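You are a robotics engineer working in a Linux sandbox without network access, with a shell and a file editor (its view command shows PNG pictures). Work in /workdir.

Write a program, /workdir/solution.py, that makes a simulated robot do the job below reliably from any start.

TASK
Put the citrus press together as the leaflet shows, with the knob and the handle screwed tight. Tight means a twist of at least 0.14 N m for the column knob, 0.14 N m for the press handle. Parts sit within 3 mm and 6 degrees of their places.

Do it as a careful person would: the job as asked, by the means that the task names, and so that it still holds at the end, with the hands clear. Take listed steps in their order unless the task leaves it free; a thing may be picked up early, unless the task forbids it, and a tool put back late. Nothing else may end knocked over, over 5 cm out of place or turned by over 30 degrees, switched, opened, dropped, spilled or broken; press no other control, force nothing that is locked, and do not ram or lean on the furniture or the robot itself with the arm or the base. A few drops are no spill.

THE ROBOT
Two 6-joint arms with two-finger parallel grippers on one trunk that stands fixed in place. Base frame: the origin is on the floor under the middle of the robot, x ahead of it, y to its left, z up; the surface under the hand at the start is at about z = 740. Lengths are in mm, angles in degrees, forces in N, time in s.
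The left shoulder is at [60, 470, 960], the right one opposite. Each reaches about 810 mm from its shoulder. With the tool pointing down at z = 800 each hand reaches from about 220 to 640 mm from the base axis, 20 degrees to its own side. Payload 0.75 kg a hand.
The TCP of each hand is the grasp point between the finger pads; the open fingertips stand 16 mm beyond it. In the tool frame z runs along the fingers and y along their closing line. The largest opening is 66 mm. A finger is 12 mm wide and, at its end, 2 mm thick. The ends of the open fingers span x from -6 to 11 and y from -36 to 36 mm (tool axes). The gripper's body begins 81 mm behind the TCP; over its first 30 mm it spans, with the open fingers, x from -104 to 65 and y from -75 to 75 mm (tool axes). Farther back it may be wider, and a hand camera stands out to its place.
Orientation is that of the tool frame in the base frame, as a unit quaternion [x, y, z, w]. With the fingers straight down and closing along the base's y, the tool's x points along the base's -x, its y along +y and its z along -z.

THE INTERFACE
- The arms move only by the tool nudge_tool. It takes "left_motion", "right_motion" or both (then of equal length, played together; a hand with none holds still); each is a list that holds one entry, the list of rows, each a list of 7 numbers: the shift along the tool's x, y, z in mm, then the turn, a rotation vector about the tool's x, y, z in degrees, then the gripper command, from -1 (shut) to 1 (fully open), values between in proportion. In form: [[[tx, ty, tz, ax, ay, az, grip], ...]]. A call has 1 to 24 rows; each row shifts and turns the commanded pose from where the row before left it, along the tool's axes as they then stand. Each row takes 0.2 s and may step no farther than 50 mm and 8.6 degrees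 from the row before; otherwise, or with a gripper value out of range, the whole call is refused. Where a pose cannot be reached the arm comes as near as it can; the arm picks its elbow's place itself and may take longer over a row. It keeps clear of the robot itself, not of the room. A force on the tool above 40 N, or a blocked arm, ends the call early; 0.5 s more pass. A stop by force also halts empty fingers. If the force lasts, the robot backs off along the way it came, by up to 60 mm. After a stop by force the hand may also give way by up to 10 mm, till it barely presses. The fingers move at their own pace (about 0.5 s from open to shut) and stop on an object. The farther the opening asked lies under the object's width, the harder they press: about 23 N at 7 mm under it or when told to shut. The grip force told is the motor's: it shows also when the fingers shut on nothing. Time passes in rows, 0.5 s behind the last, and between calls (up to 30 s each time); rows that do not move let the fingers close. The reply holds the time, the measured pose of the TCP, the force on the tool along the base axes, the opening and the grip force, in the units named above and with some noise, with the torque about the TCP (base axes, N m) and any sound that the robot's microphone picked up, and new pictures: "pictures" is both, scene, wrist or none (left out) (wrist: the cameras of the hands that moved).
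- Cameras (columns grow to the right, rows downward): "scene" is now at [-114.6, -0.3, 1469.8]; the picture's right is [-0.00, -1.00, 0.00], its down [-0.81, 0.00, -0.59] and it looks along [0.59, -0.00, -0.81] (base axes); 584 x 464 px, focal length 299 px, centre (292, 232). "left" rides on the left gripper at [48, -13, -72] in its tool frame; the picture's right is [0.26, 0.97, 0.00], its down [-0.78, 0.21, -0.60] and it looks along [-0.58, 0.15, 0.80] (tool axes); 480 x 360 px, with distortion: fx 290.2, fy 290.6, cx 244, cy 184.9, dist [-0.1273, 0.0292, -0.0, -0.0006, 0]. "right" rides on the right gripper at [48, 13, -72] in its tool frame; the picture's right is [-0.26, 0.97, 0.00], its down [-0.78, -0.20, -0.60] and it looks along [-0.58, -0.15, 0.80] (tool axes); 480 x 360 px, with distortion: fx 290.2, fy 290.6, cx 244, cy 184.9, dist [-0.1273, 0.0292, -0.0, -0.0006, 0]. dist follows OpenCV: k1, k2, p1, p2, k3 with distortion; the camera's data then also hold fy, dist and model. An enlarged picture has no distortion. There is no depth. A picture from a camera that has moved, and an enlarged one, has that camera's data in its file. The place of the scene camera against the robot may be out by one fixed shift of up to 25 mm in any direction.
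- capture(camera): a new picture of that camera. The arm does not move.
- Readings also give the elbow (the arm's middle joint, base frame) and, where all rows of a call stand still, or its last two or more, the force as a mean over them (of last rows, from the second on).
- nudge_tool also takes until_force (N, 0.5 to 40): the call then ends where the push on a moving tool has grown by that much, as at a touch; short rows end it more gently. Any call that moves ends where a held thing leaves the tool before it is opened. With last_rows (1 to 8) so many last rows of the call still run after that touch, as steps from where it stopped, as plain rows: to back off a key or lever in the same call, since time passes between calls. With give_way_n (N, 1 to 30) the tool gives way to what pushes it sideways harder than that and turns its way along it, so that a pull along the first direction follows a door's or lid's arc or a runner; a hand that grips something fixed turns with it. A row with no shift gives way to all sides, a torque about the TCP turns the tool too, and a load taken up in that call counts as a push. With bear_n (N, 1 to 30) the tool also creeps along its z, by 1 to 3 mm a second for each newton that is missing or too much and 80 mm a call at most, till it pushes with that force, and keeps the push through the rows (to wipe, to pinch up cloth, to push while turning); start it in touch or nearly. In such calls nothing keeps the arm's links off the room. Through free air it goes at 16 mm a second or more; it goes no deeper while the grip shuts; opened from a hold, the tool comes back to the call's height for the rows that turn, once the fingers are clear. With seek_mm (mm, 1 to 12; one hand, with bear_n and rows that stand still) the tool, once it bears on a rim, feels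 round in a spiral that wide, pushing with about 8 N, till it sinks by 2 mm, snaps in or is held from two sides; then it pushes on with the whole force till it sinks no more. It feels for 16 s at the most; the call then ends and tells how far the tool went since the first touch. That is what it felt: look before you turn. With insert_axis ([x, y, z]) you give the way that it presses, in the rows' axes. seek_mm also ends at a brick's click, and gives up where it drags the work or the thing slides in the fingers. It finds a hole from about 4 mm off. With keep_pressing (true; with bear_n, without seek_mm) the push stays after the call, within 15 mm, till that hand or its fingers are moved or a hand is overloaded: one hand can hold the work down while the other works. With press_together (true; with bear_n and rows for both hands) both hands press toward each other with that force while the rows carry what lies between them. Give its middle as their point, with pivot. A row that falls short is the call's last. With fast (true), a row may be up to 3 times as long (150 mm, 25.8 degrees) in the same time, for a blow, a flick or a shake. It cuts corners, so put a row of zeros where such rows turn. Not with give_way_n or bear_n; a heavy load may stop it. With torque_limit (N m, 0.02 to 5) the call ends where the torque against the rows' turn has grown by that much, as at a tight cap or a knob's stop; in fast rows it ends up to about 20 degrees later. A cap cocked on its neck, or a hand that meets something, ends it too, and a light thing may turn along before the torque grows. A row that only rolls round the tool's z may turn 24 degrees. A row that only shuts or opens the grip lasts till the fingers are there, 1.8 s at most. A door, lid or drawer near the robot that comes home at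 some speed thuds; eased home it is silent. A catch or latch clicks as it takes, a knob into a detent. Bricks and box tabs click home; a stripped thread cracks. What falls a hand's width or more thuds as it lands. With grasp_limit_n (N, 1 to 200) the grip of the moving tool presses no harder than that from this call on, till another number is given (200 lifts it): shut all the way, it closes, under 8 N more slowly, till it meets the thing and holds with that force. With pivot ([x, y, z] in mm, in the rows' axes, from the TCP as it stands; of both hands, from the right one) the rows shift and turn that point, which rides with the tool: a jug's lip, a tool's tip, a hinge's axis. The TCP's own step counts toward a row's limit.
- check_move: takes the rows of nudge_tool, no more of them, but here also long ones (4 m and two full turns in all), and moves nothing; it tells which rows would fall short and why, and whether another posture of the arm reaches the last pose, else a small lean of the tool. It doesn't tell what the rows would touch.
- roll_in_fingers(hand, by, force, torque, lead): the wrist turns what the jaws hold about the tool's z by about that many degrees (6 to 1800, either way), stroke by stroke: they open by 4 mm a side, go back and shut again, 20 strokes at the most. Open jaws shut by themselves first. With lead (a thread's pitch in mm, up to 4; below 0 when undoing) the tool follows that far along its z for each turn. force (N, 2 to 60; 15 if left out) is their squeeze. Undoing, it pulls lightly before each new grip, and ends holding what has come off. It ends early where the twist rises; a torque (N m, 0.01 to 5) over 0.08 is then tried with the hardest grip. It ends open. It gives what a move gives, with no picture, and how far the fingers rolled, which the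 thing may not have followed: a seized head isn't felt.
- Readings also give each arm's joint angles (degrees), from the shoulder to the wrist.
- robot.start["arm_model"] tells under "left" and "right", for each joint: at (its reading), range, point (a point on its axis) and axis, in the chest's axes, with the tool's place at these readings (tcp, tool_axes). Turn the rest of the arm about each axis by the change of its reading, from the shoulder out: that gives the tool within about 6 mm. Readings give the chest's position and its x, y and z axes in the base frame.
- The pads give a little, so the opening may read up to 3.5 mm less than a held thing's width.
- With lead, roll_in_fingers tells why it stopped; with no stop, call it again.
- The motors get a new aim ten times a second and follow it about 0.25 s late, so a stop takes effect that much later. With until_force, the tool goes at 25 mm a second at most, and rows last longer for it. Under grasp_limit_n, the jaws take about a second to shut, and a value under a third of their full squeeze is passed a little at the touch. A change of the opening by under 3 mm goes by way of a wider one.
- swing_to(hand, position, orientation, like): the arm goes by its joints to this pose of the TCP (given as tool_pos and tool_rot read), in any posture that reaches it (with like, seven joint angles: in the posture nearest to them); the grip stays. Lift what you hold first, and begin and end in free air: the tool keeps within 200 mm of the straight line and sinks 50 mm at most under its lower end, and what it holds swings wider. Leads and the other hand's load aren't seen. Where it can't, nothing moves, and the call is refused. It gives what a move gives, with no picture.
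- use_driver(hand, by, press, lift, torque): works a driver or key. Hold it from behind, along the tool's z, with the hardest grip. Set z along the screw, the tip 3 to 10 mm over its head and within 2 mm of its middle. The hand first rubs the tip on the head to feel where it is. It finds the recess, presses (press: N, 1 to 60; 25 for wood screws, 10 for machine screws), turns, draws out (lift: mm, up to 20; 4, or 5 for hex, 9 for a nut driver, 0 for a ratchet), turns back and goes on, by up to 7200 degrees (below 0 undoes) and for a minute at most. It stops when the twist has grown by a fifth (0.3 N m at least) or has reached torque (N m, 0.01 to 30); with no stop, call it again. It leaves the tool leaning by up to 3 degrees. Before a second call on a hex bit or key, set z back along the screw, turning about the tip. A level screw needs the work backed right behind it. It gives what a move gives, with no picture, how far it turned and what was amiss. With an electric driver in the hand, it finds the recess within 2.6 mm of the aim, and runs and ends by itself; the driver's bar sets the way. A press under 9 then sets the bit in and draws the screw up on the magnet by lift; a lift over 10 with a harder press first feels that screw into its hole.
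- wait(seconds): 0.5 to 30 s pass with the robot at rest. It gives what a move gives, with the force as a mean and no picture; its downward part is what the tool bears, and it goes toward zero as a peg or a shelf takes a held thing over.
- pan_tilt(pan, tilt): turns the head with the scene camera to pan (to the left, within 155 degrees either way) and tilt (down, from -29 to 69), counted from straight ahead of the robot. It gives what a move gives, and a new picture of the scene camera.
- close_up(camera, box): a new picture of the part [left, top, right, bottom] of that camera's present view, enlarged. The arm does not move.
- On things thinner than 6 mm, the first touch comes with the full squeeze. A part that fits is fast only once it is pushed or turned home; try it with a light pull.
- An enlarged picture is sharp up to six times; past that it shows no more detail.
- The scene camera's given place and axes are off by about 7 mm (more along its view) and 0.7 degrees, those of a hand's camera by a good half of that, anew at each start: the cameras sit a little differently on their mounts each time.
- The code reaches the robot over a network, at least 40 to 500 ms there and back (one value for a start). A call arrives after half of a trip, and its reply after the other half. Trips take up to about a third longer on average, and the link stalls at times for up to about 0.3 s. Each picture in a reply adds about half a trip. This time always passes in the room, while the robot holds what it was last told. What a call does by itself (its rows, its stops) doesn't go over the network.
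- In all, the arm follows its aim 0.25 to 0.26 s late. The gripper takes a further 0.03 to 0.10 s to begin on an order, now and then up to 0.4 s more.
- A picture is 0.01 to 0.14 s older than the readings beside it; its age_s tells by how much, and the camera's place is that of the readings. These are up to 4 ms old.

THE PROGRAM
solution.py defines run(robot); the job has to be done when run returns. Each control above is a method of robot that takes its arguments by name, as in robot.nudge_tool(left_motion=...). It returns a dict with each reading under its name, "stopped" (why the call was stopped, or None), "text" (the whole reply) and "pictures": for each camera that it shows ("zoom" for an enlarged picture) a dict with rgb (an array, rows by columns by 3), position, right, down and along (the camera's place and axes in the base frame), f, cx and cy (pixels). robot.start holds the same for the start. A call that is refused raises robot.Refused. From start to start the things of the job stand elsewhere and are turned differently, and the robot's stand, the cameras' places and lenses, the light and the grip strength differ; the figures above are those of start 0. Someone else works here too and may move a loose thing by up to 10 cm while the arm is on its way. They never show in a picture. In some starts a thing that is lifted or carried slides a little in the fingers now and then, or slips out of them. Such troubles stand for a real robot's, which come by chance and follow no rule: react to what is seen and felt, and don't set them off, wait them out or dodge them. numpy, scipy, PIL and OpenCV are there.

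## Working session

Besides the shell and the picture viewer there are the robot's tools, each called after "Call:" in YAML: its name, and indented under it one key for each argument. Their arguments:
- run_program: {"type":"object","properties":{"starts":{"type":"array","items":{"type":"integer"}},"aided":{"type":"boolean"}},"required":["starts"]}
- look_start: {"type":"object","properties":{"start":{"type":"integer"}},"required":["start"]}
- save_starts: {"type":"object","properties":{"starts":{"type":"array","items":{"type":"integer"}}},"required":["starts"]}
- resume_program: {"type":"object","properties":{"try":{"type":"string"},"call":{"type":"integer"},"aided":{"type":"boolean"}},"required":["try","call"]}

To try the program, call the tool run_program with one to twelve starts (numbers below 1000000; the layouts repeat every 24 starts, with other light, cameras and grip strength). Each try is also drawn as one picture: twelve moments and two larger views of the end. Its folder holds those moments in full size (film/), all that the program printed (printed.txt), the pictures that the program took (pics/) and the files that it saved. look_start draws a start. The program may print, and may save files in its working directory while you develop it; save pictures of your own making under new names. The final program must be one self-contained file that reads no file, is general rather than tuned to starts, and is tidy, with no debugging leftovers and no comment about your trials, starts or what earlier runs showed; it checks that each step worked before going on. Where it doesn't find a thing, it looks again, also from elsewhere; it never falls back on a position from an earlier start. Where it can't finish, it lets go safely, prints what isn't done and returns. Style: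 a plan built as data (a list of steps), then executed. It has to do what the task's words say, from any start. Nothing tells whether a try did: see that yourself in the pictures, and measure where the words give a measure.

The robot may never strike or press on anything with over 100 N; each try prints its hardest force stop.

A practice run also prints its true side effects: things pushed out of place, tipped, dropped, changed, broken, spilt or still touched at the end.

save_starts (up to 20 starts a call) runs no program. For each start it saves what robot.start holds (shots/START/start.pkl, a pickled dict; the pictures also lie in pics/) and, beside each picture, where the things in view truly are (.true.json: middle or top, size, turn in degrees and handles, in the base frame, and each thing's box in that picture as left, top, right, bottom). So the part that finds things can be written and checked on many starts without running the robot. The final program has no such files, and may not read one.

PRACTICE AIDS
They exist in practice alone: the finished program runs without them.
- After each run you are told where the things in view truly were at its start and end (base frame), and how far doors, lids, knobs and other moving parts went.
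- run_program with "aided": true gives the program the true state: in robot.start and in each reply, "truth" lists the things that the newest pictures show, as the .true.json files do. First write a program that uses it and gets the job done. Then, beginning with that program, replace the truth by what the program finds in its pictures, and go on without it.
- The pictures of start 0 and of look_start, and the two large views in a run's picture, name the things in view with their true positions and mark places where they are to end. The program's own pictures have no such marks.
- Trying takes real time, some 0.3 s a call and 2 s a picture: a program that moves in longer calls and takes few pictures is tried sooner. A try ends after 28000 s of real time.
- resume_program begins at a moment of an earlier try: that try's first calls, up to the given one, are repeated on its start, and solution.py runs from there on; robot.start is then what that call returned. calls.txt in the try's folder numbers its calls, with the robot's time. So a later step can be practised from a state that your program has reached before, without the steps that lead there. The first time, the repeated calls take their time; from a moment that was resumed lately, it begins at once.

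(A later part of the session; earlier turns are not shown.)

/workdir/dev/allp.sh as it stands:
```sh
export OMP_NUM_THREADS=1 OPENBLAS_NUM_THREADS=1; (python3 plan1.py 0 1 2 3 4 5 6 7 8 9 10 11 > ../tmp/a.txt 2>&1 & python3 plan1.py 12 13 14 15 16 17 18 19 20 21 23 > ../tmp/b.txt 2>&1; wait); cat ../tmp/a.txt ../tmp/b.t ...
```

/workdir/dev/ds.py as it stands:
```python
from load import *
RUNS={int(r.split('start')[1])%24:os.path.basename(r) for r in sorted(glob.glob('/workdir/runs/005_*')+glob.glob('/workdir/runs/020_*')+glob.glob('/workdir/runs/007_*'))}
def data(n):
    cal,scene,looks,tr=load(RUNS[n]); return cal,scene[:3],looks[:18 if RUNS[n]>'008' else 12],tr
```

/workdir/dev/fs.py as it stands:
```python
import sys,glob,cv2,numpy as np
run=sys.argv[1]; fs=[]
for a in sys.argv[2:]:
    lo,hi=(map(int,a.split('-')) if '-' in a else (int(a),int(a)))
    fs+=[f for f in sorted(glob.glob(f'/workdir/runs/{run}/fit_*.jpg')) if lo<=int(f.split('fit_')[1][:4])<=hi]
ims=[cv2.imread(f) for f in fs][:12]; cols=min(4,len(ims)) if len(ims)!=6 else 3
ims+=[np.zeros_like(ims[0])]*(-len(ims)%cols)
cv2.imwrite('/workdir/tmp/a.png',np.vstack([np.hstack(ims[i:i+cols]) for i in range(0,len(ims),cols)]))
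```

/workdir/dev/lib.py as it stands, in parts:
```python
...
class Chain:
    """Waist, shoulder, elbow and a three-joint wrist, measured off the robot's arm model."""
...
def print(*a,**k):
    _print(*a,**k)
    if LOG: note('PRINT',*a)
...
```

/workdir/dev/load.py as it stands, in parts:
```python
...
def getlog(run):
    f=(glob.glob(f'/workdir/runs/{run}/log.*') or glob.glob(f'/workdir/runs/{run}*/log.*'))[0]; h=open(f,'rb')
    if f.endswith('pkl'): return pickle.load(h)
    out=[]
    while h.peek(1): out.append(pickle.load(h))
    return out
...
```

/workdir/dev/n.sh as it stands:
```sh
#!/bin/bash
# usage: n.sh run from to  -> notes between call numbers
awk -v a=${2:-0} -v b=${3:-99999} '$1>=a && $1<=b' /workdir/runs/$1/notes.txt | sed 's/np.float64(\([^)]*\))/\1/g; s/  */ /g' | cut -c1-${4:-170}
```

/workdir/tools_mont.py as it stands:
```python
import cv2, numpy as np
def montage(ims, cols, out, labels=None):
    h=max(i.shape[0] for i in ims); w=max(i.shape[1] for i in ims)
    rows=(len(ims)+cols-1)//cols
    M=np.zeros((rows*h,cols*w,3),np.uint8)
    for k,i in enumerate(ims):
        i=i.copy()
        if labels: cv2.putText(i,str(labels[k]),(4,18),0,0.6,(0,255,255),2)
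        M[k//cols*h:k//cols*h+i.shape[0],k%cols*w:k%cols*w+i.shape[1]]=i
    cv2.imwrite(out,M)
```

```bash
cd /workdir && dev/n.sh 030_start14 99 420 170 | grep -v "^[0-9]* [0-9]*s \(aim\|base\)" | head -110
```

```text
99 185s calibration {'left': 9, 'right': 9} 18
99 185s STATE start
103 206s survey leaf62 base70 peg 81 dryi91 hand67T90 brac85 head66 slee83 funn77 stra80 cup74 spri61 missing ['knob'] cpu 99 real 597
109 244s refit sleeve [83, 83, 82, 63, 83, 82] like 80/65
111 249s PLAN sleeve L120w36 0.1 [ 23. 32.9 139.3 57.7 -56.3 -7.7]
119 293s refit sleeve [77] like 76/50
119 293s approach moved [-0.1 -0.1 0.1]
121 297s at grip [ 0.5 0.2 0.4 -0.3 0.2 0.1]
122 298s gap 33.9 36
123 300s slide [-1.7 1. -1.4]
124 302s slide [ 0.6 -0.2 -1.4]
127 304s refit sleeve [17] like 21/2
127 304s refit sleeve [18, 16, 24, 12, 9, 12, 19, 18, 21, 23, 19, 18, 19, 17] like 26/2
127 304s refit sleeve [26, 9, 11, 9, 8, 13, 8, 10, 7, 7, 6] like 35/1
127 304s bring [ 21. 47.2 89.6 80.8 55.2 -128.9] [ 21.2 22.2 77.4 61. 67.8 -88.6]
134 320s refit sleeve [19] like 19/14
134 320s refit sleeve [25, 12, 24, 12, 4, 17, 25, 17, 22] like 30/17
134 320s refit sleeve [25, 6, 6, 13, 21, 20, 6, 5, 5, 7, 8] like 30/17
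144 338s sight sleeve [ 1.8 -0.9 288.4 3. 3. 0.3] moved [ 0.9 -1.4 -5.7 1.4] [ 1.6 -0. -1.8 0.2] like 14/24/18 16/15/0
144 338s PRINT With the sleeve: the sleeve or its place does not look as it should.
144 338s trace mount < fit_part < do
146 342s slide [-0.1 -0.1 -1.4]
149 343s refit sleeve [23] like 18/16
149 343s refit sleeve [24, 12, 16, 16, 6, 16, 25, 16, 23, 23, 24, 24, 22, 22] like 29/20
149 343s refit sleeve [24, 7, 6, 14, 19, 17, 5, 4, 5, 7, 3] like 26/18
162 371s survey leaf62 base70 peg 81 dryi91 hand67T90 brac85 head66 funn77 stra80 cup74 spri61 missing ['knob'] cpu 163 real 889
162 371s bring [ 21.6 48. 88. 79.5 55.1 -126. ] [ 21.7 23.4 75.6 60.1 68.3 -86.5]
168 390s refit sleeve [7] like 12/2
168 390s refit sleeve [8, 14, 13, 8, 7, 9, 10, 8, 8] like 15/12
168 390s refit sleeve [13, 12, 10, 11, 10, 13, 5, 7, 6, 9, 11] like 18/9
178 408s sight sleeve [ -3.4 -5.4 268.1 0.9 -3.1 0.3] moved [1.6 1.5 0.2 3.7] [-0.1 -0.9 -0.4 0.1] like 3/23/10 3/6/0
178 408s PRINT With the sleeve: the sleeve or its place does not look as it should.
178 408s trace mount < fit_part < do
180 412s slide [1.8 3. 2.9]
183 413s refit sleeve [7] like 13/3
183 413s refit sleeve [6, 12, 13, 5, 8, 8, 11, 8, 7, 7, 6, 8, 7, 6] like 13/8
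183 413s refit sleeve [15, 10, 13, 10, 11, 10, 4, 7, 5, 6, 10] like 13/5
189 431s bring [ 47. 36.8 122. -53.2 -44.4 16.6] [ 47.1 26.8 123.8 -60.8 -39.8 26.9]
190 434s !! nudge_tool stopped in row 4 (left hand): the held thing left the tool; the commanded pose is now the measured one None
190 434s PRINT With the sleeve: the left arm stopped: stopped in row 4 (left hand): the held thing left the tool; the commanded pose is now the measured one.
190 434s trace send < play < travel < travel < bring < set_down < put_aside < do
197 441s PRINT Also, the sleeve is not in the hand.
205 450s survey leaf62 base70 peg 81 dryi91 hand67T90 brac85 head66 funn77 stra80 cup74 spri61 slee82T88 knob40 missing [] cpu 192 real 1050
211 471s refit sleeve [74, 75, 75, 74, 76, 76] like 77/55
213 475s PLAN sleeve L60w36 0.5 [ 27.1 28.9 120.9 -5.7 58.6 -7.3]
219 484s refit sleeve [82] like 76/75
219 484s approach moved [ 0.4 0.5 -0.1]
221 489s at grip [ 0.2 0.3 -0.7 0. 0.3 -0.2]
222 490s gap 34.7 36
223 493s slide [-1. 0.3 -0.6]
224 495s slide [ 0.2 1.3 -0.2]
227 496s refit sleeve [67] like 56/62
227 496s in hand [-0.2 0.6 0.4 1.3 0.1 0.4]
227 496s bring [ 55.6 46.2 89.5 -80.4 56.2 127.4] [ 55.8 22.4 75.3 -61.1 69.5 87.1]
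233 508s refit sleeve [47] like 55/0
233 508s refit sleeve [49, 29, 47, 41, 31, 42, 47, 47, 48] like 58/0
233 508s in hand [-0. 0. 0.8 0.7 -1.7 0.7]
243 523s sight sleeve [ 1.9 0.1 261.3 -0.4 -0.8 -0.4] moved [-0.1 0.3 -1. 2.5] [ 2.4 0.2 -0.1 0.1] like 0/42/40 37/32/0
248 527s sight sleeve [ -0.5 0.5 246.6 -0.1 -0.1 -0.6] moved [-0.2 -0.2 0.3 0.4] [ 0.3 -0. -0.1 0.1] like 0/58/54 39/43/0
250 531s entry [1.2 0. 9.2]
254 532s sight sleeve [ -1.7 1.1 239.7 0.7 0.4 -0.8] moved [ 0.7 -0.3 -0.1 1.3] [-0.4 0.3 -0. 0.1] like 2/60/47 44/60/0
259 536s sight sleeve [ -0.6 -0. 248.7 -0.8 -0. -0.1] moved [-0.5 0. 0. 0.8] [ 0.4 0. -0.5 0.1] like 1/77/43 42/58/0
261 540s entry [ 2.2 -1.9 9.2]
265 542s sight sleeve [ -2.5 2.5 240.2 0.7 -0. 0.1] moved [ 0.1 -0.2 -0.1 1.9] [-0.3 0. -0. 0.1] like 3/55/49 37/61/0
270 545s sight sleeve [ 0.4 0. 245.5 -0.4 -0.3 0.9] moved [-0.1 0. -0.1 0.9] [-0.1 0.1 -0.1 0.1] like 3/60/46 31/57/0
272 550s entry [ 1.2 -0.4 8.8]
276 551s sight sleeve [ 0.1 0.4 240. -0.1 0.3 0.5] moved [-0.1 -0.2 0. 1.4] [-0. 0. 0. 0.] like 6/63/39 24/62/0
281 554s sight sleeve [ -2.2 -0.9 249.4 -0.7 0.1 -0.5] moved [-0.1 0.4 0.2 0.9] [ 0.3 -0.3 -0.2 0. ] like 9/62/45 38/49/0
283 559s entry [ 1.7 -1.1 9.6]
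287 560s sight sleeve [ -3. 1.3 240.7 0.3 -0.3 -1. ] moved [-0.2 -0.1 0.1 2. ] [ 0.2 0.1 -0. 0.1] like 16/67/45 29/54/0
292 563s sight sleeve [ -0.3 0.2 246.8 -0.4 0.1 0.1] moved [ 0.2 0.1 -0.1 0.3] [-0.2 -0. 0.2 0. ] like 14/40/43 27/23/0
294 568s entry [ 1.6 -0.2 9.7]
298 569s sight sleeve [ -2.1 1.6 240.6 0.3 0.7 -1.4] moved [ 0.1 -0. -0.1 1.2] [-0.1 -0.2 0. 0. ] like 21/52/43 28/31/0
303 573s sight sleeve [ -0.5 -1.8 247.9 0. 0. 0. ] moved [-0.4 0.1 -0. 0.2] [ 0. 0.1 -0.6 0. ] like 14/67/48 31/52/0
305 578s entry [1. 0.6 9.9]
309 578s sight sleeve [ -0.5 -1.7 240.7 0.5 -0.7 -0.1] moved [-0. -0.2 0.3 1.8] [0.1 0.2 0. 0. ] like 11/71/39 18/51/0
314 582s sight sleeve [ -1.2 0.3 247.7 0.2 0.1 0. ] moved [ 0.1 -0. -0.1 0.2] [-0.1 -0. -0. 0.1] like 17/69/37 14/49/0
316 586s entry [ 0.6 -0.3 10.1]
320 588s sight sleeve [ -1.2 -0. 241.3 0.3 0.6 0.8] moved [-0.2 0. 0. 1.4] [-0. -0.2 -0. 0. ] like 16/65/38 6/49/0
325 591s sight sleeve [ 1.7 2.6 246.4 0.2 0.2 -0.6] moved [0.2 0.1 0.1 0.5] [0.1 0.2 0.5 0.1] like 21/56/45 7/57/0
327 596s entry [ 0.1 -1.1 9.3]
331 597s sight sleeve [ 1.3 2. 240.7 -0.5 1.1 -0.1] moved [-0.4 -0.1 -0.1 0.3] [ 0.2 -0.5 0. 0. ] like 13/64/43 0/57/0
336 600s sight sleeve [ -2.2 -0.6 246. -0.1 0.1 -0.1] moved [ 0.3 -0. -0.1 0.2] [-0. 0.5 0.2 0.1] like 15/47/41 10/34/0
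338 605s entry [0.4 0.4 9.5]
342 606s sight sleeve [ -2.6 -2.5 240.5 0.2 0.1 -1.7] moved [ 0.1 0.1 -0. 1.9] [-0.2 0.1 -0. 0. ] like 16/48/48 4/23/0
347 609s sight sleeve [ 2.3 -1.8 248.7 -0.3 0.1 0.5] moved [-0.2 -0.1 0. 0.6] [-0.2 -0.1 -0.1 0. ] like 18/57/39 3/42/0
349 614s entry [ 0.8 -1.1 8.9]
353 615s sight sleeve [ 0.6 -1.9 239.9 0.2 1.2 0.3] moved [0.1 0.2 0.1 0.6] [ 0.2 -0.7 0. 0. ] like 12/52/49 0/32/0
358 618s sight sleeve [ -1. 1.3 249.2 -0.2 -0.1 -0.2] moved [ 0. -0.2 -0.1 0.3] [-0.2 0.4 0. 0.1] like 18/51/43 4/38/0
360 623s entry [-0.2 0.6 9.6]
364 624s sight sleeve [ -2.4 0.7 240.9 -0. 0.8 1.1] moved [-0.3 -0. 0. 1.3] [ 0.1 -0.4 -0. 0. ] like 14/62/41 0/43/0
364 624s PRINT With the sleeve: the sleeve does not go on.
364 624s trace mount < fit_part < do
366 628s slide [-0.4 1.5 1. ]
369 628s refit sleeve [47] like 43/20
369 628s refit sleeve [48, 36, 40, 42, 20, 47, 45, 43, 48, 34, 47, 46, 39, 47] like 45/20
369 628s in hand [ 0.1 -0.3 1.6 -0.8 -3.8 -0.6]
381 651s survey leaf62 base70 peg 81 dryi91 hand67T90 brac85 head66 funn77 stra80 cup74 spri61 knob40 missing [] cpu 220 real 1381
381 651s bring [ 21.8 43.4 101.5 104.4 50.8 -142.9] [ 22. 14.2 91.3 71.5 52.2 -92. ]
386 662s refit sleeve [61] like 55/53
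386 662s in hand [ 4.3 1. 3.4 10.2 -0. 4.7]
386 662s bring [ 58. 51.4 81.8 -77.5 68.4 129.4] [ 58.2 27.8 69.5 -67.4 79.8 94. ]
392 675s refit sleeve [57] like 51/29
392 675s in hand [ 0.2 0.5 1.1 5.6 -1.2 2.6]
392 675s bring [ 58.1 53.9 75.2 -71.5 73.3 126.3] [ 58.3 32.3 61.1 -65.4 87. 92.8]
397 678s refit sleeve [64] like 34/38
397 678s in hand [ 0.2 -0.1 -0.2 0.6 1.2 0.4]
407 692s sight sleeve [ 3. 2.3 264.3 0.5 -0.8 -0.8] moved [-0.4 0.4 -0.8 0.2] [ 1.9 1. -0.7 0.1] like 34/67/57 13/52/0
412 696s sight sleeve [ -0.3 -1.1 247. -0.1 -0. 0.5] moved [ 0.3 -0.2 0.3 0.7] [ 0.4 0. -0. 0.1] like 38/52/49 11/55/0
414 701s entry [ 0.6 -0.4 7.1]
```

```bash
cd /workdir && python3 dev/fs.py 030_start14 119 127 134 144 168 && cp tmp/a.png tmp/b.png && python3 dev/fs.py 030_start14 233 254 265 364
```

```text
(no output)
```

View /workdir/tmp/b.png

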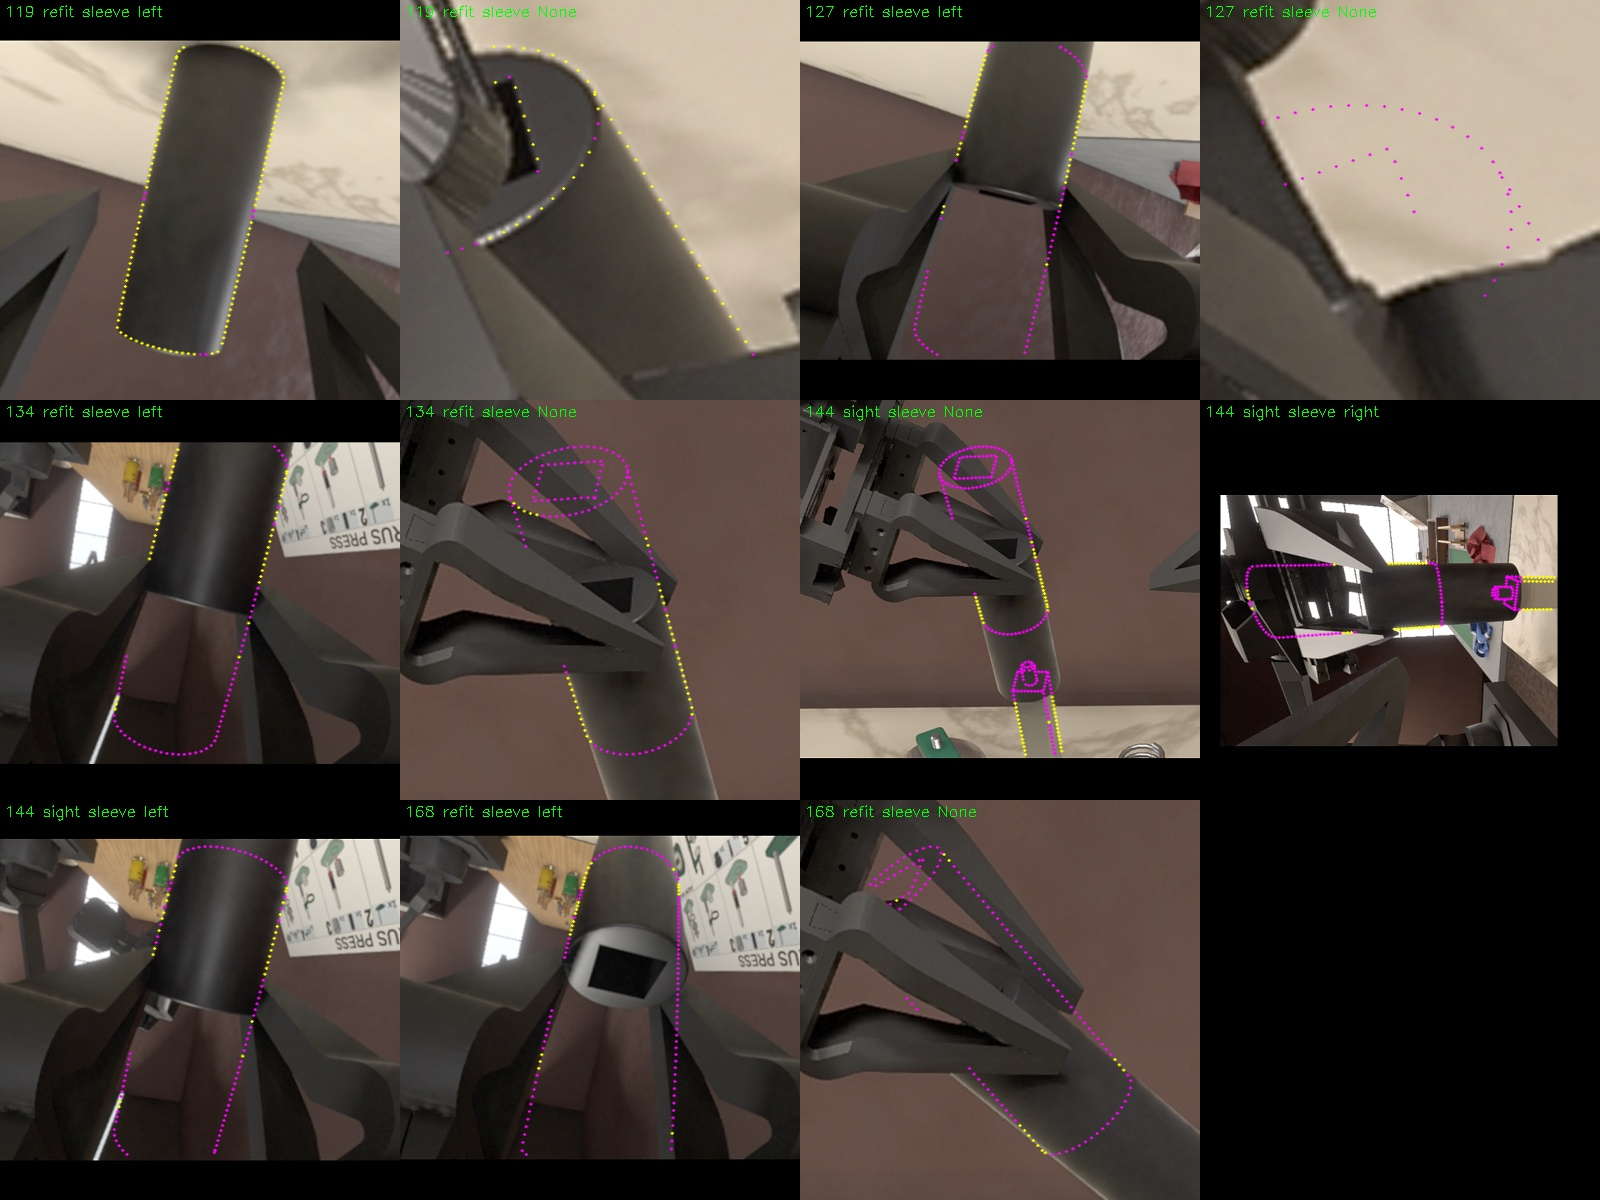

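View /workdir/tmp/a.png

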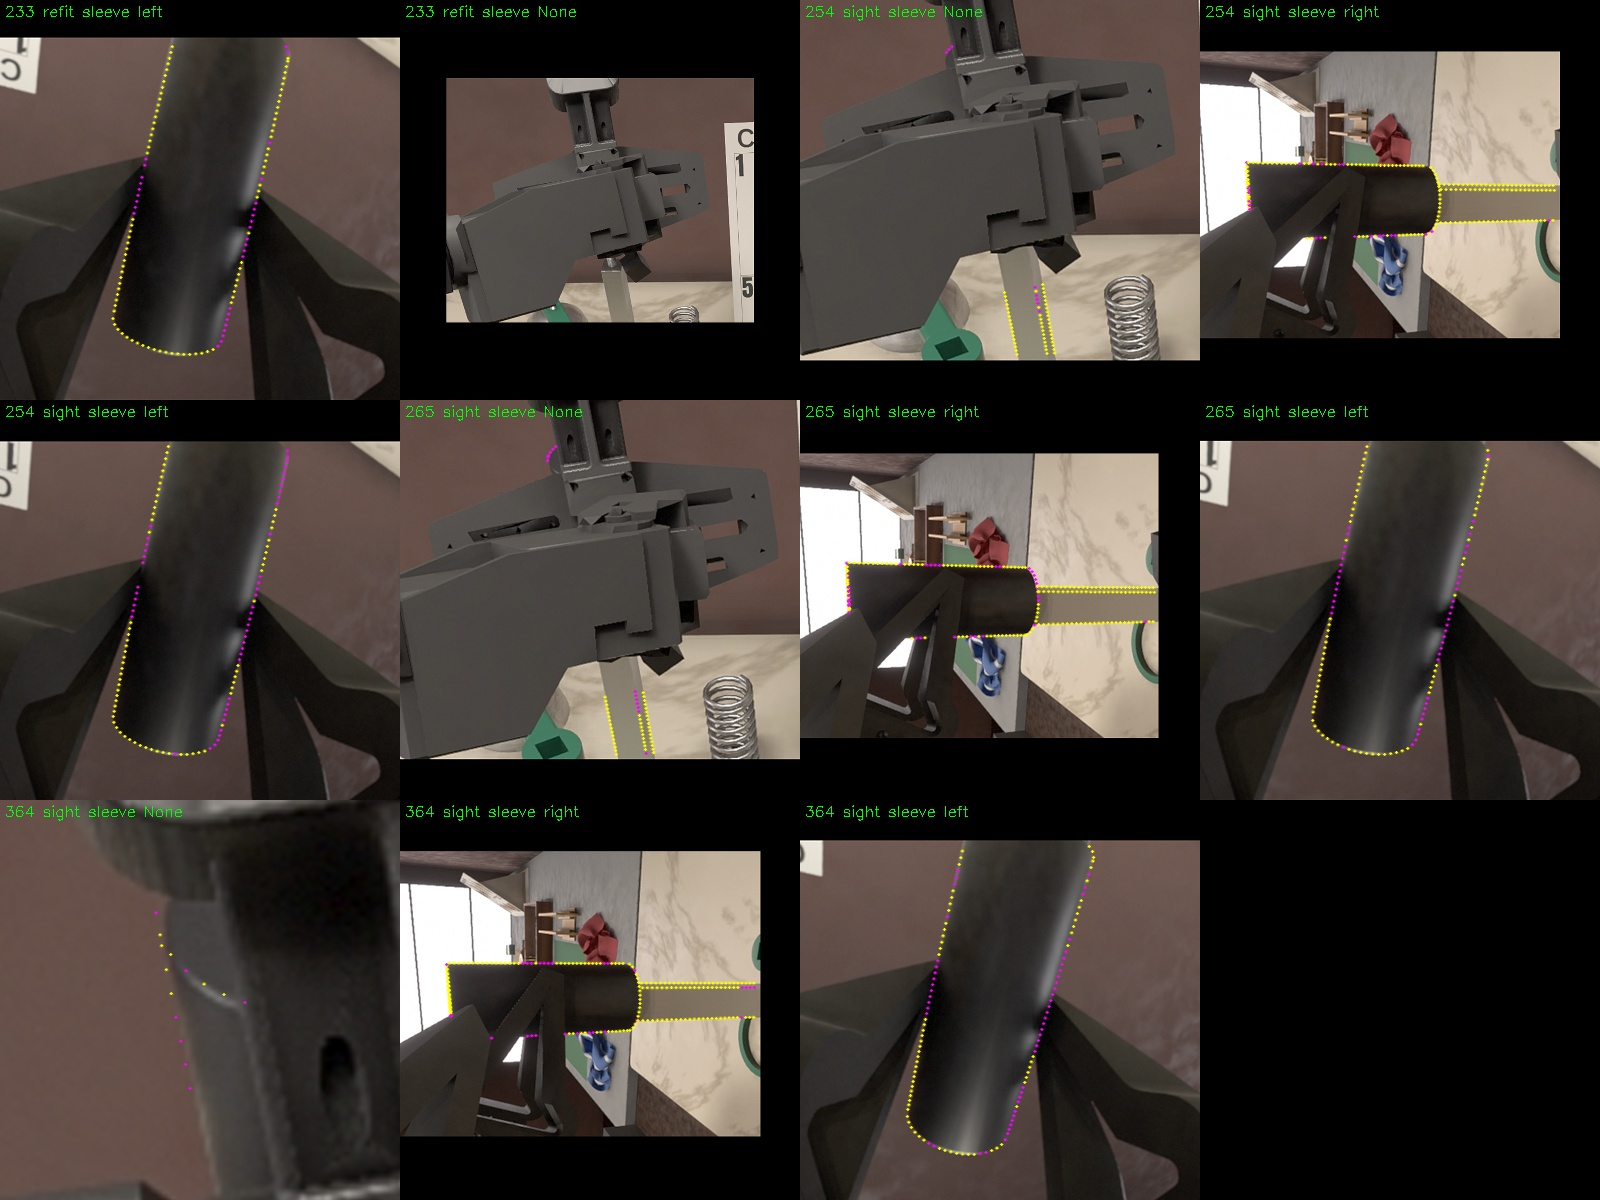

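```bash
cd /workdir && dev/n.sh 030_start14 725 868 170 | head -34; echo; dev/n.sh 030_start7 470 552 170; echo; dev/n.sh 030_start18 555 612 170
```

```text
725 1174s sight strainer [-0.2 0. 0.5 -0.3 0.6 -0. ] moved [-0.7 -0.5 0.3 1. ] [-0.1 -0.6 0. 0.4] like 52/44 51/44
725 1174s STATE strainer_on
735 1191s base 0.66 [ 0. -0. 0.1 0. 0. 0. ]
735 1191s survey leaf62 base70 peg 81 dryi91 hand67T90 head66 spri61 knob40 missing [] cpu 287 real 2071
741 1200s again spring 0.51
741 1200s refit spring [53, 53, 52, 50, 55, 53, 51, 49, 55, 53, 53, 52, 53, 50, 50, 52] like 51/48
743 1223s PLAN spring L54w35 1.3 [ 25.5 58.3 60.7 67.2 30.7 -87.6]
750 1237s refit spring [44] like 27/45
750 1237s approach moved [ 1.7 0.2 -0.2]
755 1246s at grip [-0.2 -0.1 -0.3 0.2 -0. -0.3]
756 1248s gap 33.9 35.4
757 1250s slide [ 0.3 -0.2 -1.9]
758 1253s !! nudge_tool stopped in row 8 (left hand): the held thing left the tool; the commanded pose is now the measured one None
758 1253s PRINT With the spring: the left arm stopped: stopped in row 8 (left hand): the held thing left the tool; the commanded pose is now the measured one.
758 1253s trace send < play < follow < guide < slide < lift < pick < fit_part < do
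765 1259s PRINT Also, the spring is not in the hand.
773 1269s base 0.66 [-0. -0. 0.1 0. 0. -0. ]
773 1269s survey leaf62 base70 peg 81 dryi91 hand67T90 head66 knob40 missing ['spring'] cpu 339 real 2187
779 1307s search spring 380 0 0.17
784 1320s search spring 560 0 0.17
789 1331s search spring 380 -200 0.27
794 1350s search spring 560 -200 0.1
802 1369s search spring 380 200 0.31
808 1386s search spring 560 200 0.52
819 1418s again spring 0.42
819 1418s refit spring [37, 36, 40, 40, 42, 39, 34, 35, 40, 34, 43, 41, 39, 38, 39, 39] like 36/41
822 1447s PRINT With the spring: no hand has room to bring the spring to its place.
822 1447s trace plan < fit_part < do
828 1450s base 0.66 [-0. -0. 0.1 0. 0. 0. ]
828 1450s survey leaf62 base70 peg 81 dryi91 hand67T90 head66 knob40 spri52T91 missing [] cpu 414 real 2417
834 1462s again spring 0.42
834 1462s refit spring [43, 44, 48, 48, 43, 39, 40, 41, 42, 39, 36, 36, 42, 49, 45, 44] like 43/45
836 1489s PRINT With the spring: no hand has room to bring the spring to its place.
836 1489s trace plan < fit_part < do

476 851s base 0.65 [ 0.1 0. 0. 0. -0. -0. ]
476 851s survey leaf65 base75 peg 77 dryi60 hand80 head75 stra85 spri63 knob57 missing [] cpu 155 real 1457
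482 863s refit strainer [83] like 82/79
484 869s PLAN strainer R30w46 1.2 [ 9.8 33.1 112.8 29.1 56.2 33.2]
490 883s refit strainer [81] like 76/79
490 883s approach moved [-0.1 -0.1 0.5]
492 889s at grip [ 1. 0.1 -0.6 -0.2 -0.3 -0.1]
493 890s gap 45.9 46.5
494 892s slide [-0.6 -0.8 0. ]
495 895s slide [ 0.5 -0.7 -0.1]
498 896s refit strainer [67] like 58/73
498 896s in hand [ 0.3 0.2 -0.3 0.2 -0. -0.3]
498 896s bring [ 60.9 43.3 63.4 -13.2 45.7 -154.1] [ 60.9 41.2 60.3 -12.1 50.8 -155.7]
502 917s !! nudge_tool stopped in row 20 (right hand): the held thing left the tool; the commanded pose is now the measured one None
502 917s PRINT With the strainer: the right arm stopped: stopped in row 20 (right hand): the held thing left the tool; the commanded pose is now the measured one.
502 917s trace send < play < travel < travel < bring < mount < fit_part < do
510 925s PRINT Also, the strainer is not in the hand.
518 940s base 0.66 [ 0.1 -0. 0. 0. -0. 0. ]
518 940s survey leaf65 base75 peg 77 dryi60 hand80 head75 spri63 knob57 missing [] cpu 169 real 1563
524 951s refit strainer [23, 24, 23, 20, 20] like 15/19
524 951s PRINT With the strainer: the strainer is not at its place.
524 951s trace see_at_place < fit_part < do
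532 962s base 0.66 [ 0. 0. 0.1 0.1 -0. -0. ]
532 962s survey leaf65 base75 peg 77 dryi60 hand80 head75 spri63 knob57 stra41T128 missing [] cpu 185 real 1628
538 984s again strainer 0.18
538 984s refit strainer [20] like 10/5
538 984s PRINT With the strainer: the strainer is not where it was.
538 984s trace locate < fit_part < do
546 995s base 0.65 [-0.1 0. 0.1 0.1 -0. -0. ]
546 995s survey leaf65 base75 peg 77 dryi60 hand80 head75 spri63 knob57 stra41T128 missing [] cpu 202 real 1687
552 1017s again strainer 0.23
552 1017s refit strainer [19] like 22/5
552 1017s PRINT With the strainer: the strainer is not where it was.
552 1017s trace locate < fit_part < do

560 1050s base 0.61 [-0.3 0.2 0.1 -0.1 0. -0.1]
560 1050s survey leaf69 base74 peg 72 dryi59 hand85 head72 knob45T179 missing [] cpu 204 real 1768
566 1059s refit head [73] like 72/66
568 1064s PLAN head L18w22 0.0 [-1.5 42.3 82.2 1. 37.2 -3. ]
574 1074s refit head [63] like 55/58
574 1074s approach moved [-0. -0.1 0.6]
576 1080s at grip [ 0.1 -0.6 -0.9 0. -0.1 0.2]
577 1081s gap 23.6 22
578 1083s slide [-1.5 -0.2 -6.4]
579 1086s slide [ 1.9 -0.1 2.7]
583 1088s !! nudge_tool stopped in row 1 (left hand): the held thing left the tool; the commanded pose is now the measured one None
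583 1088s PRINT With the head: the left arm stopped: stopped in row 1 (left hand): the held thing left the tool; the commanded pose is now the measured one.
583 1088s trace send < play < relax < let_go < see_in_hand < lift < pick < fit_part < do
594 1102s base 0.6 [-0.1 0.1 0.1 -0.1 0. -0. ]
594 1102s survey leaf69 base74 peg 72 dryi59 hand85 knob45T179 head75 missing [] cpu 212 real 1827
600 1114s refit head [72] like 72/63
602 1120s PLAN head L18w22 0.0 [ 0.2 42.5 81.8 -12.2 39.7 34.9]
608 1128s refit head [60] like 56/51
608 1128s approach moved [-0.5 -0.9 1. ]
612 1137s at grip [-0.5 0.5 -0.8 -0.3 -0. -0. ]
```

```bash
cd /workdir && dev/n.sh 030_start16 675 790 150 | head -50; echo; dev/n.sh 030_start4 670 740 150
```

```text
675 1102s sight head [-0.2 -0.5 1.3 -0.2 1.1 0.1] moved [-0. -0.5 -1.1 1.2] [ 0.1 0.9 -0.2 0. ] like 36/62 6/19
675 1102s STATE head_on
685 1122s base 0.58 [-0.1 -0.4 0. 0. 0. 0. ]
685 1122s survey leaf61 base72 peg 76 dryi89 hand91 knob66 missing [] cpu 192 real 1828
691 1131s again knob 0.59
691 1131s refit knob [62, 62] like 57/55
693 1139s PLAN knob R60w32 0.7 [ 18.3 44.3 104.8 26.2 -30.6 -14.8]
701 1152s refit knob [58] like 57/20
701 1152s approach moved [-1.6 -0. 0.6]
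705 1160s at grip [-0.8 -0.4 0. 0.2 -0.2 -0.1]
706 1162s gap 32.2 32.5
707 1164s slide [0.1 0.5 1.1]
708 1166s slide [ 0.7 0.1 -0.9]
711 1167s refit knob [45] like 50/0
711 1167s refit knob [45, 47, 46, 43, 27, 23, 30, 28, 45] like 41/0
711 1167s in hand [ 0.1 -0.2 -1.1 1.1 -4.1 0.1]
711 1167s PRINT With the knob: the hand has no room to put the knob down.
711 1167s trace bring < mount < fit_part < do
716 1172s refit knob [44] like 46/0
716 1172s refit knob [43, 29, 47, 43, 24, 25, 31, 28, 46] like 46/0
716 1172s in hand [ 0.2 -0.1 -0.5 2.3 0.1 1.6]
724 1183s base 0.57 [-0.2 -0.1 0.1 0. 0. 0. ]
724 1183s survey leaf61 base72 peg 76 dryi89 hand91 missing [] cpu 202 real 1908
724 1183s PRINT With the knob: the hand has no room to put the knob down.
724 1183s trace bring < mount < fit_part < do
729 1187s refit knob [48] like 31/16
729 1187s refit knob [49, 21, 47, 38, 30, 26, 24, 32, 46] like 24/17
729 1187s in hand [0.4 0.3 1.8 0. 4.1 0.3]
729 1187s bring [ 46. 38.7 127.9 -3.5 -46.9 1.2] [ 46. 27.5 130.5 -4.2 -38.4 2.1]
736 1200s refit knob [51] like 29/25
736 1200s in hand [-1.5 -0.4 1.1 0.3 0. 0.9]
751 1226s base 0.57 [ 0. 0. 0.1 0. 0. -0. ]
751 1226s survey leaf61 base72 peg 76 dryi89 hand91 knob66 missing [] cpu 208 real 1958
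757 1237s again knob 0.64
757 1237s refit knob [61, 60] like 53/61
759 1246s PLAN knob L54w32 1.3 [ 56.2 57. 71.8 -86.7 -15.7 74.1]
768 1264s refit knob [63] like 47/44
768 1264s approach moved [-0.8 1.1 0.3]
774 1275s at grip [ 0. -0.8 -0.7 -0.1 -0.2 -0. ]
775 1276s gap 32.1 32.5
776 1278s slide [ 0.3 -1.3 5. ]
777 1280s slide [-0.4 -1.3 6. ]
780 1282s refit knob [50] like 22/21
780 1282s in hand [-0.3 -0.7 0.7 -0.3 1.2 -1.5]
780 1282s bring [ 37.9 41.8 48.3 10.6 35.1 -14.3] [ 37.9 42.1 43.6 9.6 39.5 -12.9]
788 1298s refit knob [49] like 49/29
788 1298s refit knob [49, 46, 50, 32, 34, 15, 48, 48, 46] like 47/30
788 1298s in hand [ 1.2 -0.5 -1.7 0.2 -3.6 1.2]

673 1186s sight knob [-1.6 -0.5 19.1 -0. -0.5 -0. ] moved [-0.4 -0.6 -0.2 0.4] [ 0.3 0.6 -0.1 0.3] like 12/11/15 55/17/37
674 1188s aim [-1.7 1. 0. ]
675 1190s entry [0.1 0.9 3.7]
679 1192s sight knob [ 0.7 0.1 7.7 -0.3 -1.2 -0. ] moved [ 0.2 -0.1 0.1 0.4] [0.2 0.2 0.1 0.3] like 13/11/21 52/18/39
685 1198s sight knob [ 0.7 0.3 7.9 -0.1 -1.2 -0. ] moved [-0.4 0.3 0.3 0.6] [-0.3 0.4 0.3 0.1] like 35/15 53/23
685 1198s STATE knob_on
691 1215s PLAN knob R108w32 90.0 [ 35. 42.3 84.2 -48.1 -69.2 39.2]
699 1228s refit knob [40] like 22/39
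699 1228s approach moved [ 0.6 -1.5 -1. ]
707 1239s sight knob [ 1.6 -0.2 7.1 -0.7 -6.1 0. ] moved [ 0. -0. -0.8 6.2] [ 0.1 -1.2 -0.9 0.2] like 27/18/18 40/10/12
707 1239s PRINT With the knob: the knob does not look as it should.
707 1239s trace height < screw < do
723 1266s base 0.62 [ 0.1 0.2 0.1 0. 0. -0. ]
723 1266s survey leaf59 base74 peg 77 dryi59 hand83 missing [] cpu 222 real 1948
730 1278s refit knob [23, 31, 55, 57, 57] like 25/33
732 1278s sight knob [ 0.5 0.4 8.1 0.1 -0.3 -0. ] moved [ 0.8 -1. -1.7 1.8] [-0.2 -0.5 0.1 0.9] like 53/24 62/39
732 1278s STATE knob_on+
735 1288s PLAN knob R96w32 90.0 [ 32.9 39.7 80.4 -65.2 -63. 52.5]
```

```bash
cd /workdir/dev && python3 - <<'E'
from load import *
L=getlog('030_start23'); s=L[0][2]
m=s['arm_model']['left']; print(m['range']); c=Chain(m,s['chest position']); print(c.upper,c.fore,c.hand,c.bend)
for run in ('030_start23','030_start18'):
    L=getlog(run); T={}
    for n,k,r in L[:110]:
        for t in r.get('truth',[]): T[t['name']]=t
    for t in T.values(): print(t['name'],t['centre'],t.get('yaw'),t.get('tilt'))
E
cat t25.py | head -30; ls ../tmp/found*
```

```text
[[-175.0, 175.0], [-104.0, 70.0], [0.0, 0.0], [2.0, 178.0], [-175.0, 175.0], [-105.0, 126.0], [-175.0, 175.0]]
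305.83534785894193 300.0433635326734 199.72055477591684 11.223641588525698
press base [495.0, -69.0, 874.0] -87.0 0
juice cup [345.0, -10.0, 768.0] 170.0 0
spacer sleeve [573.0, 82.0, 785.0] 97.0 0
ring bracket [687.0, 122.0, 754.0] -161.0 0
juice funnel [381.0, -407.0, 766.0] -177.0 0
strainer cone [529.0, -218.0, 761.0] 76.0 0
coil spring [415.0, 313.0, 777.0] -123.0 0
press head [618.0, 337.0, 768.0] -165.0 0
column knob [405.0, -348.0, 756.0] -156.0 73
press handle [575.0, -304.0, 789.0] 176.0 0
drying ring [403.0, -280.0, 760.0] 90.0 0
peg board [529.0, -350.0, 751.0] -90.0 0
leaflet [725.0, -301.0, 873.0] -90.0 0
blue glass cloth [308.0, 764.0, 755.0] None None
red napkin [527.0, 769.0, 758.0] None None
green bitters bottle [413.0, -910.0, 807.0] -6.0 0
press base [393.0, 130.0, 874.0] -98.0 0
juice cup [362.0, -14.0, 768.0] -110.0 0
spacer sleeve [384.0, 492.0, 785.0] 170.0 0
ring bracket [404.0, 339.0, 754.0] -117.0 0
juice funnel [336.0, -163.0, 770.0] 95.0 0
strainer cone [465.0, -62.0, 761.0] 94.0 0
coil spring [572.0, 318.0, 777.0] -153.0 0
press head [611.0, 480.0, 768.0] -91.0 0
column knob [402.0, -166.0, 754.0] 16.0 180
press handle [424.0, -238.0, 789.0] 166.0 0
drying ring [336.0, -163.0, 760.0] 95.0 0
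peg board [498.0, -195.0, 751.0] -90.0 0
leaflet [651.0, -173.0, 873.0] -88.0 0
yellow bitters bottle [273.0, -760.0, 807.0] 7.0 0
green bitters bottle [363.0, -760.0, 807.0] -6.0 0
red bitters bottle [273.0, -845.0, 807.0] -19.0 0
purple bitters bottle [363.0, -845.0, 807.0] 20.0 0
red napkin [477.0, 919.0, 758.0] None None
blue glass cloth [257.0, 914.0, 755.0] None None
from ds import *
def full_view(n,cal,scene):
    L=getlog(RUNS[n]); full=[View(r['pictures']['scene']) for m,k,r in L if m=='pan_tilt'][-1]; full.hands=scene[0].hands; return cal.place(full)
if __name__=='__main__':
  ims=[]
  for n in (1,9,10,18):
    cal,scene,looks,tr=data(n)
    for v in scene[1:]:
        t=time.time(); c=Clues(v); im=gam(v)//2
        for k,col in (('steel',(255,120,0)),('green',(0,255,0)),('black',(255,0,255)),('wood',(0,255,255)),('brown',(0,0,255))): im[c.paints[k]]=col
        ims.append(im)
    print(time.time()-t,c.scale)
  montage([cv2.resize(i,None,fx=.66,fy=.66,interpolation=cv2.INTER_AREA) for i in ims],4,'../tmp/a.png')
../tmp/found0.pkl
../tmp/found1.pkl
../tmp/found10.pkl
../tmp/found11.pkl
../tmp/found12.pkl
../tmp/found13.pkl
../tmp/found14.pkl
../tmp/found15.pkl
../tmp/found16.pkl
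../tmp/found17.pkl
../tmp/found18.pkl
../tmp/found19.pkl
../tmp/found2.pkl
../tmp/found20.pkl
../tmp/found21.pkl
../tmp/found23.pkl
../tmp/found3.pkl
../tmp/found4.pkl
../tmp/found5.pkl
../tmp/found6.pkl
../tmp/found7.pkl
../tmp/found8.pkl
../tmp/found9.pkl
```

```bash
cd /workdir && ls runs/030_start23/pics | sed -n '1,400p' | grep -c .; ls runs/030_start23/pics | tail -12; ls runs/030_start18/pics | tail -12;  python3 dev/fs.py 030_start23 249 263; cp tmp/a.png tmp/b.png;  python3 dev/fs.py 030_start18 665 679
```

```text
180
316_zoom.json
316_zoom.png
322_zoom.json
322_zoom.png
323_zoom.json
323_zoom.png
324_zoom.json
324_zoom.png
325_zoom.json
325_zoom.png
331_zoom.json
331_zoom.png
748_zoom.json
748_zoom.png
754_zoom.json
754_zoom.png
755_zoom.json
755_zoom.png
756_zoom.json
756_zoom.png
757_zoom.json
757_zoom.png
762_zoom.json
762_zoom.png
```

```bash
cd /workdir && python3 - <<'E'
import cv2,numpy as np
a=cv2.imread('tmp/a.png');b=cv2.imread('tmp/b.png'); print(a.shape,b.shape)
cv2.imwrite('tmp/a.png',np.vstack([a[:400],b[:400]]) if a.shape[1]==b.shape[1] else a)
E
cd dev; time ./allp.sh
```

```text
(400, 1600, 3) (400, 1600, 3)bash: ./allp.sh: Permission denied

real	0m0.001s
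user	0m0.001s
sys	0m0.000s
```

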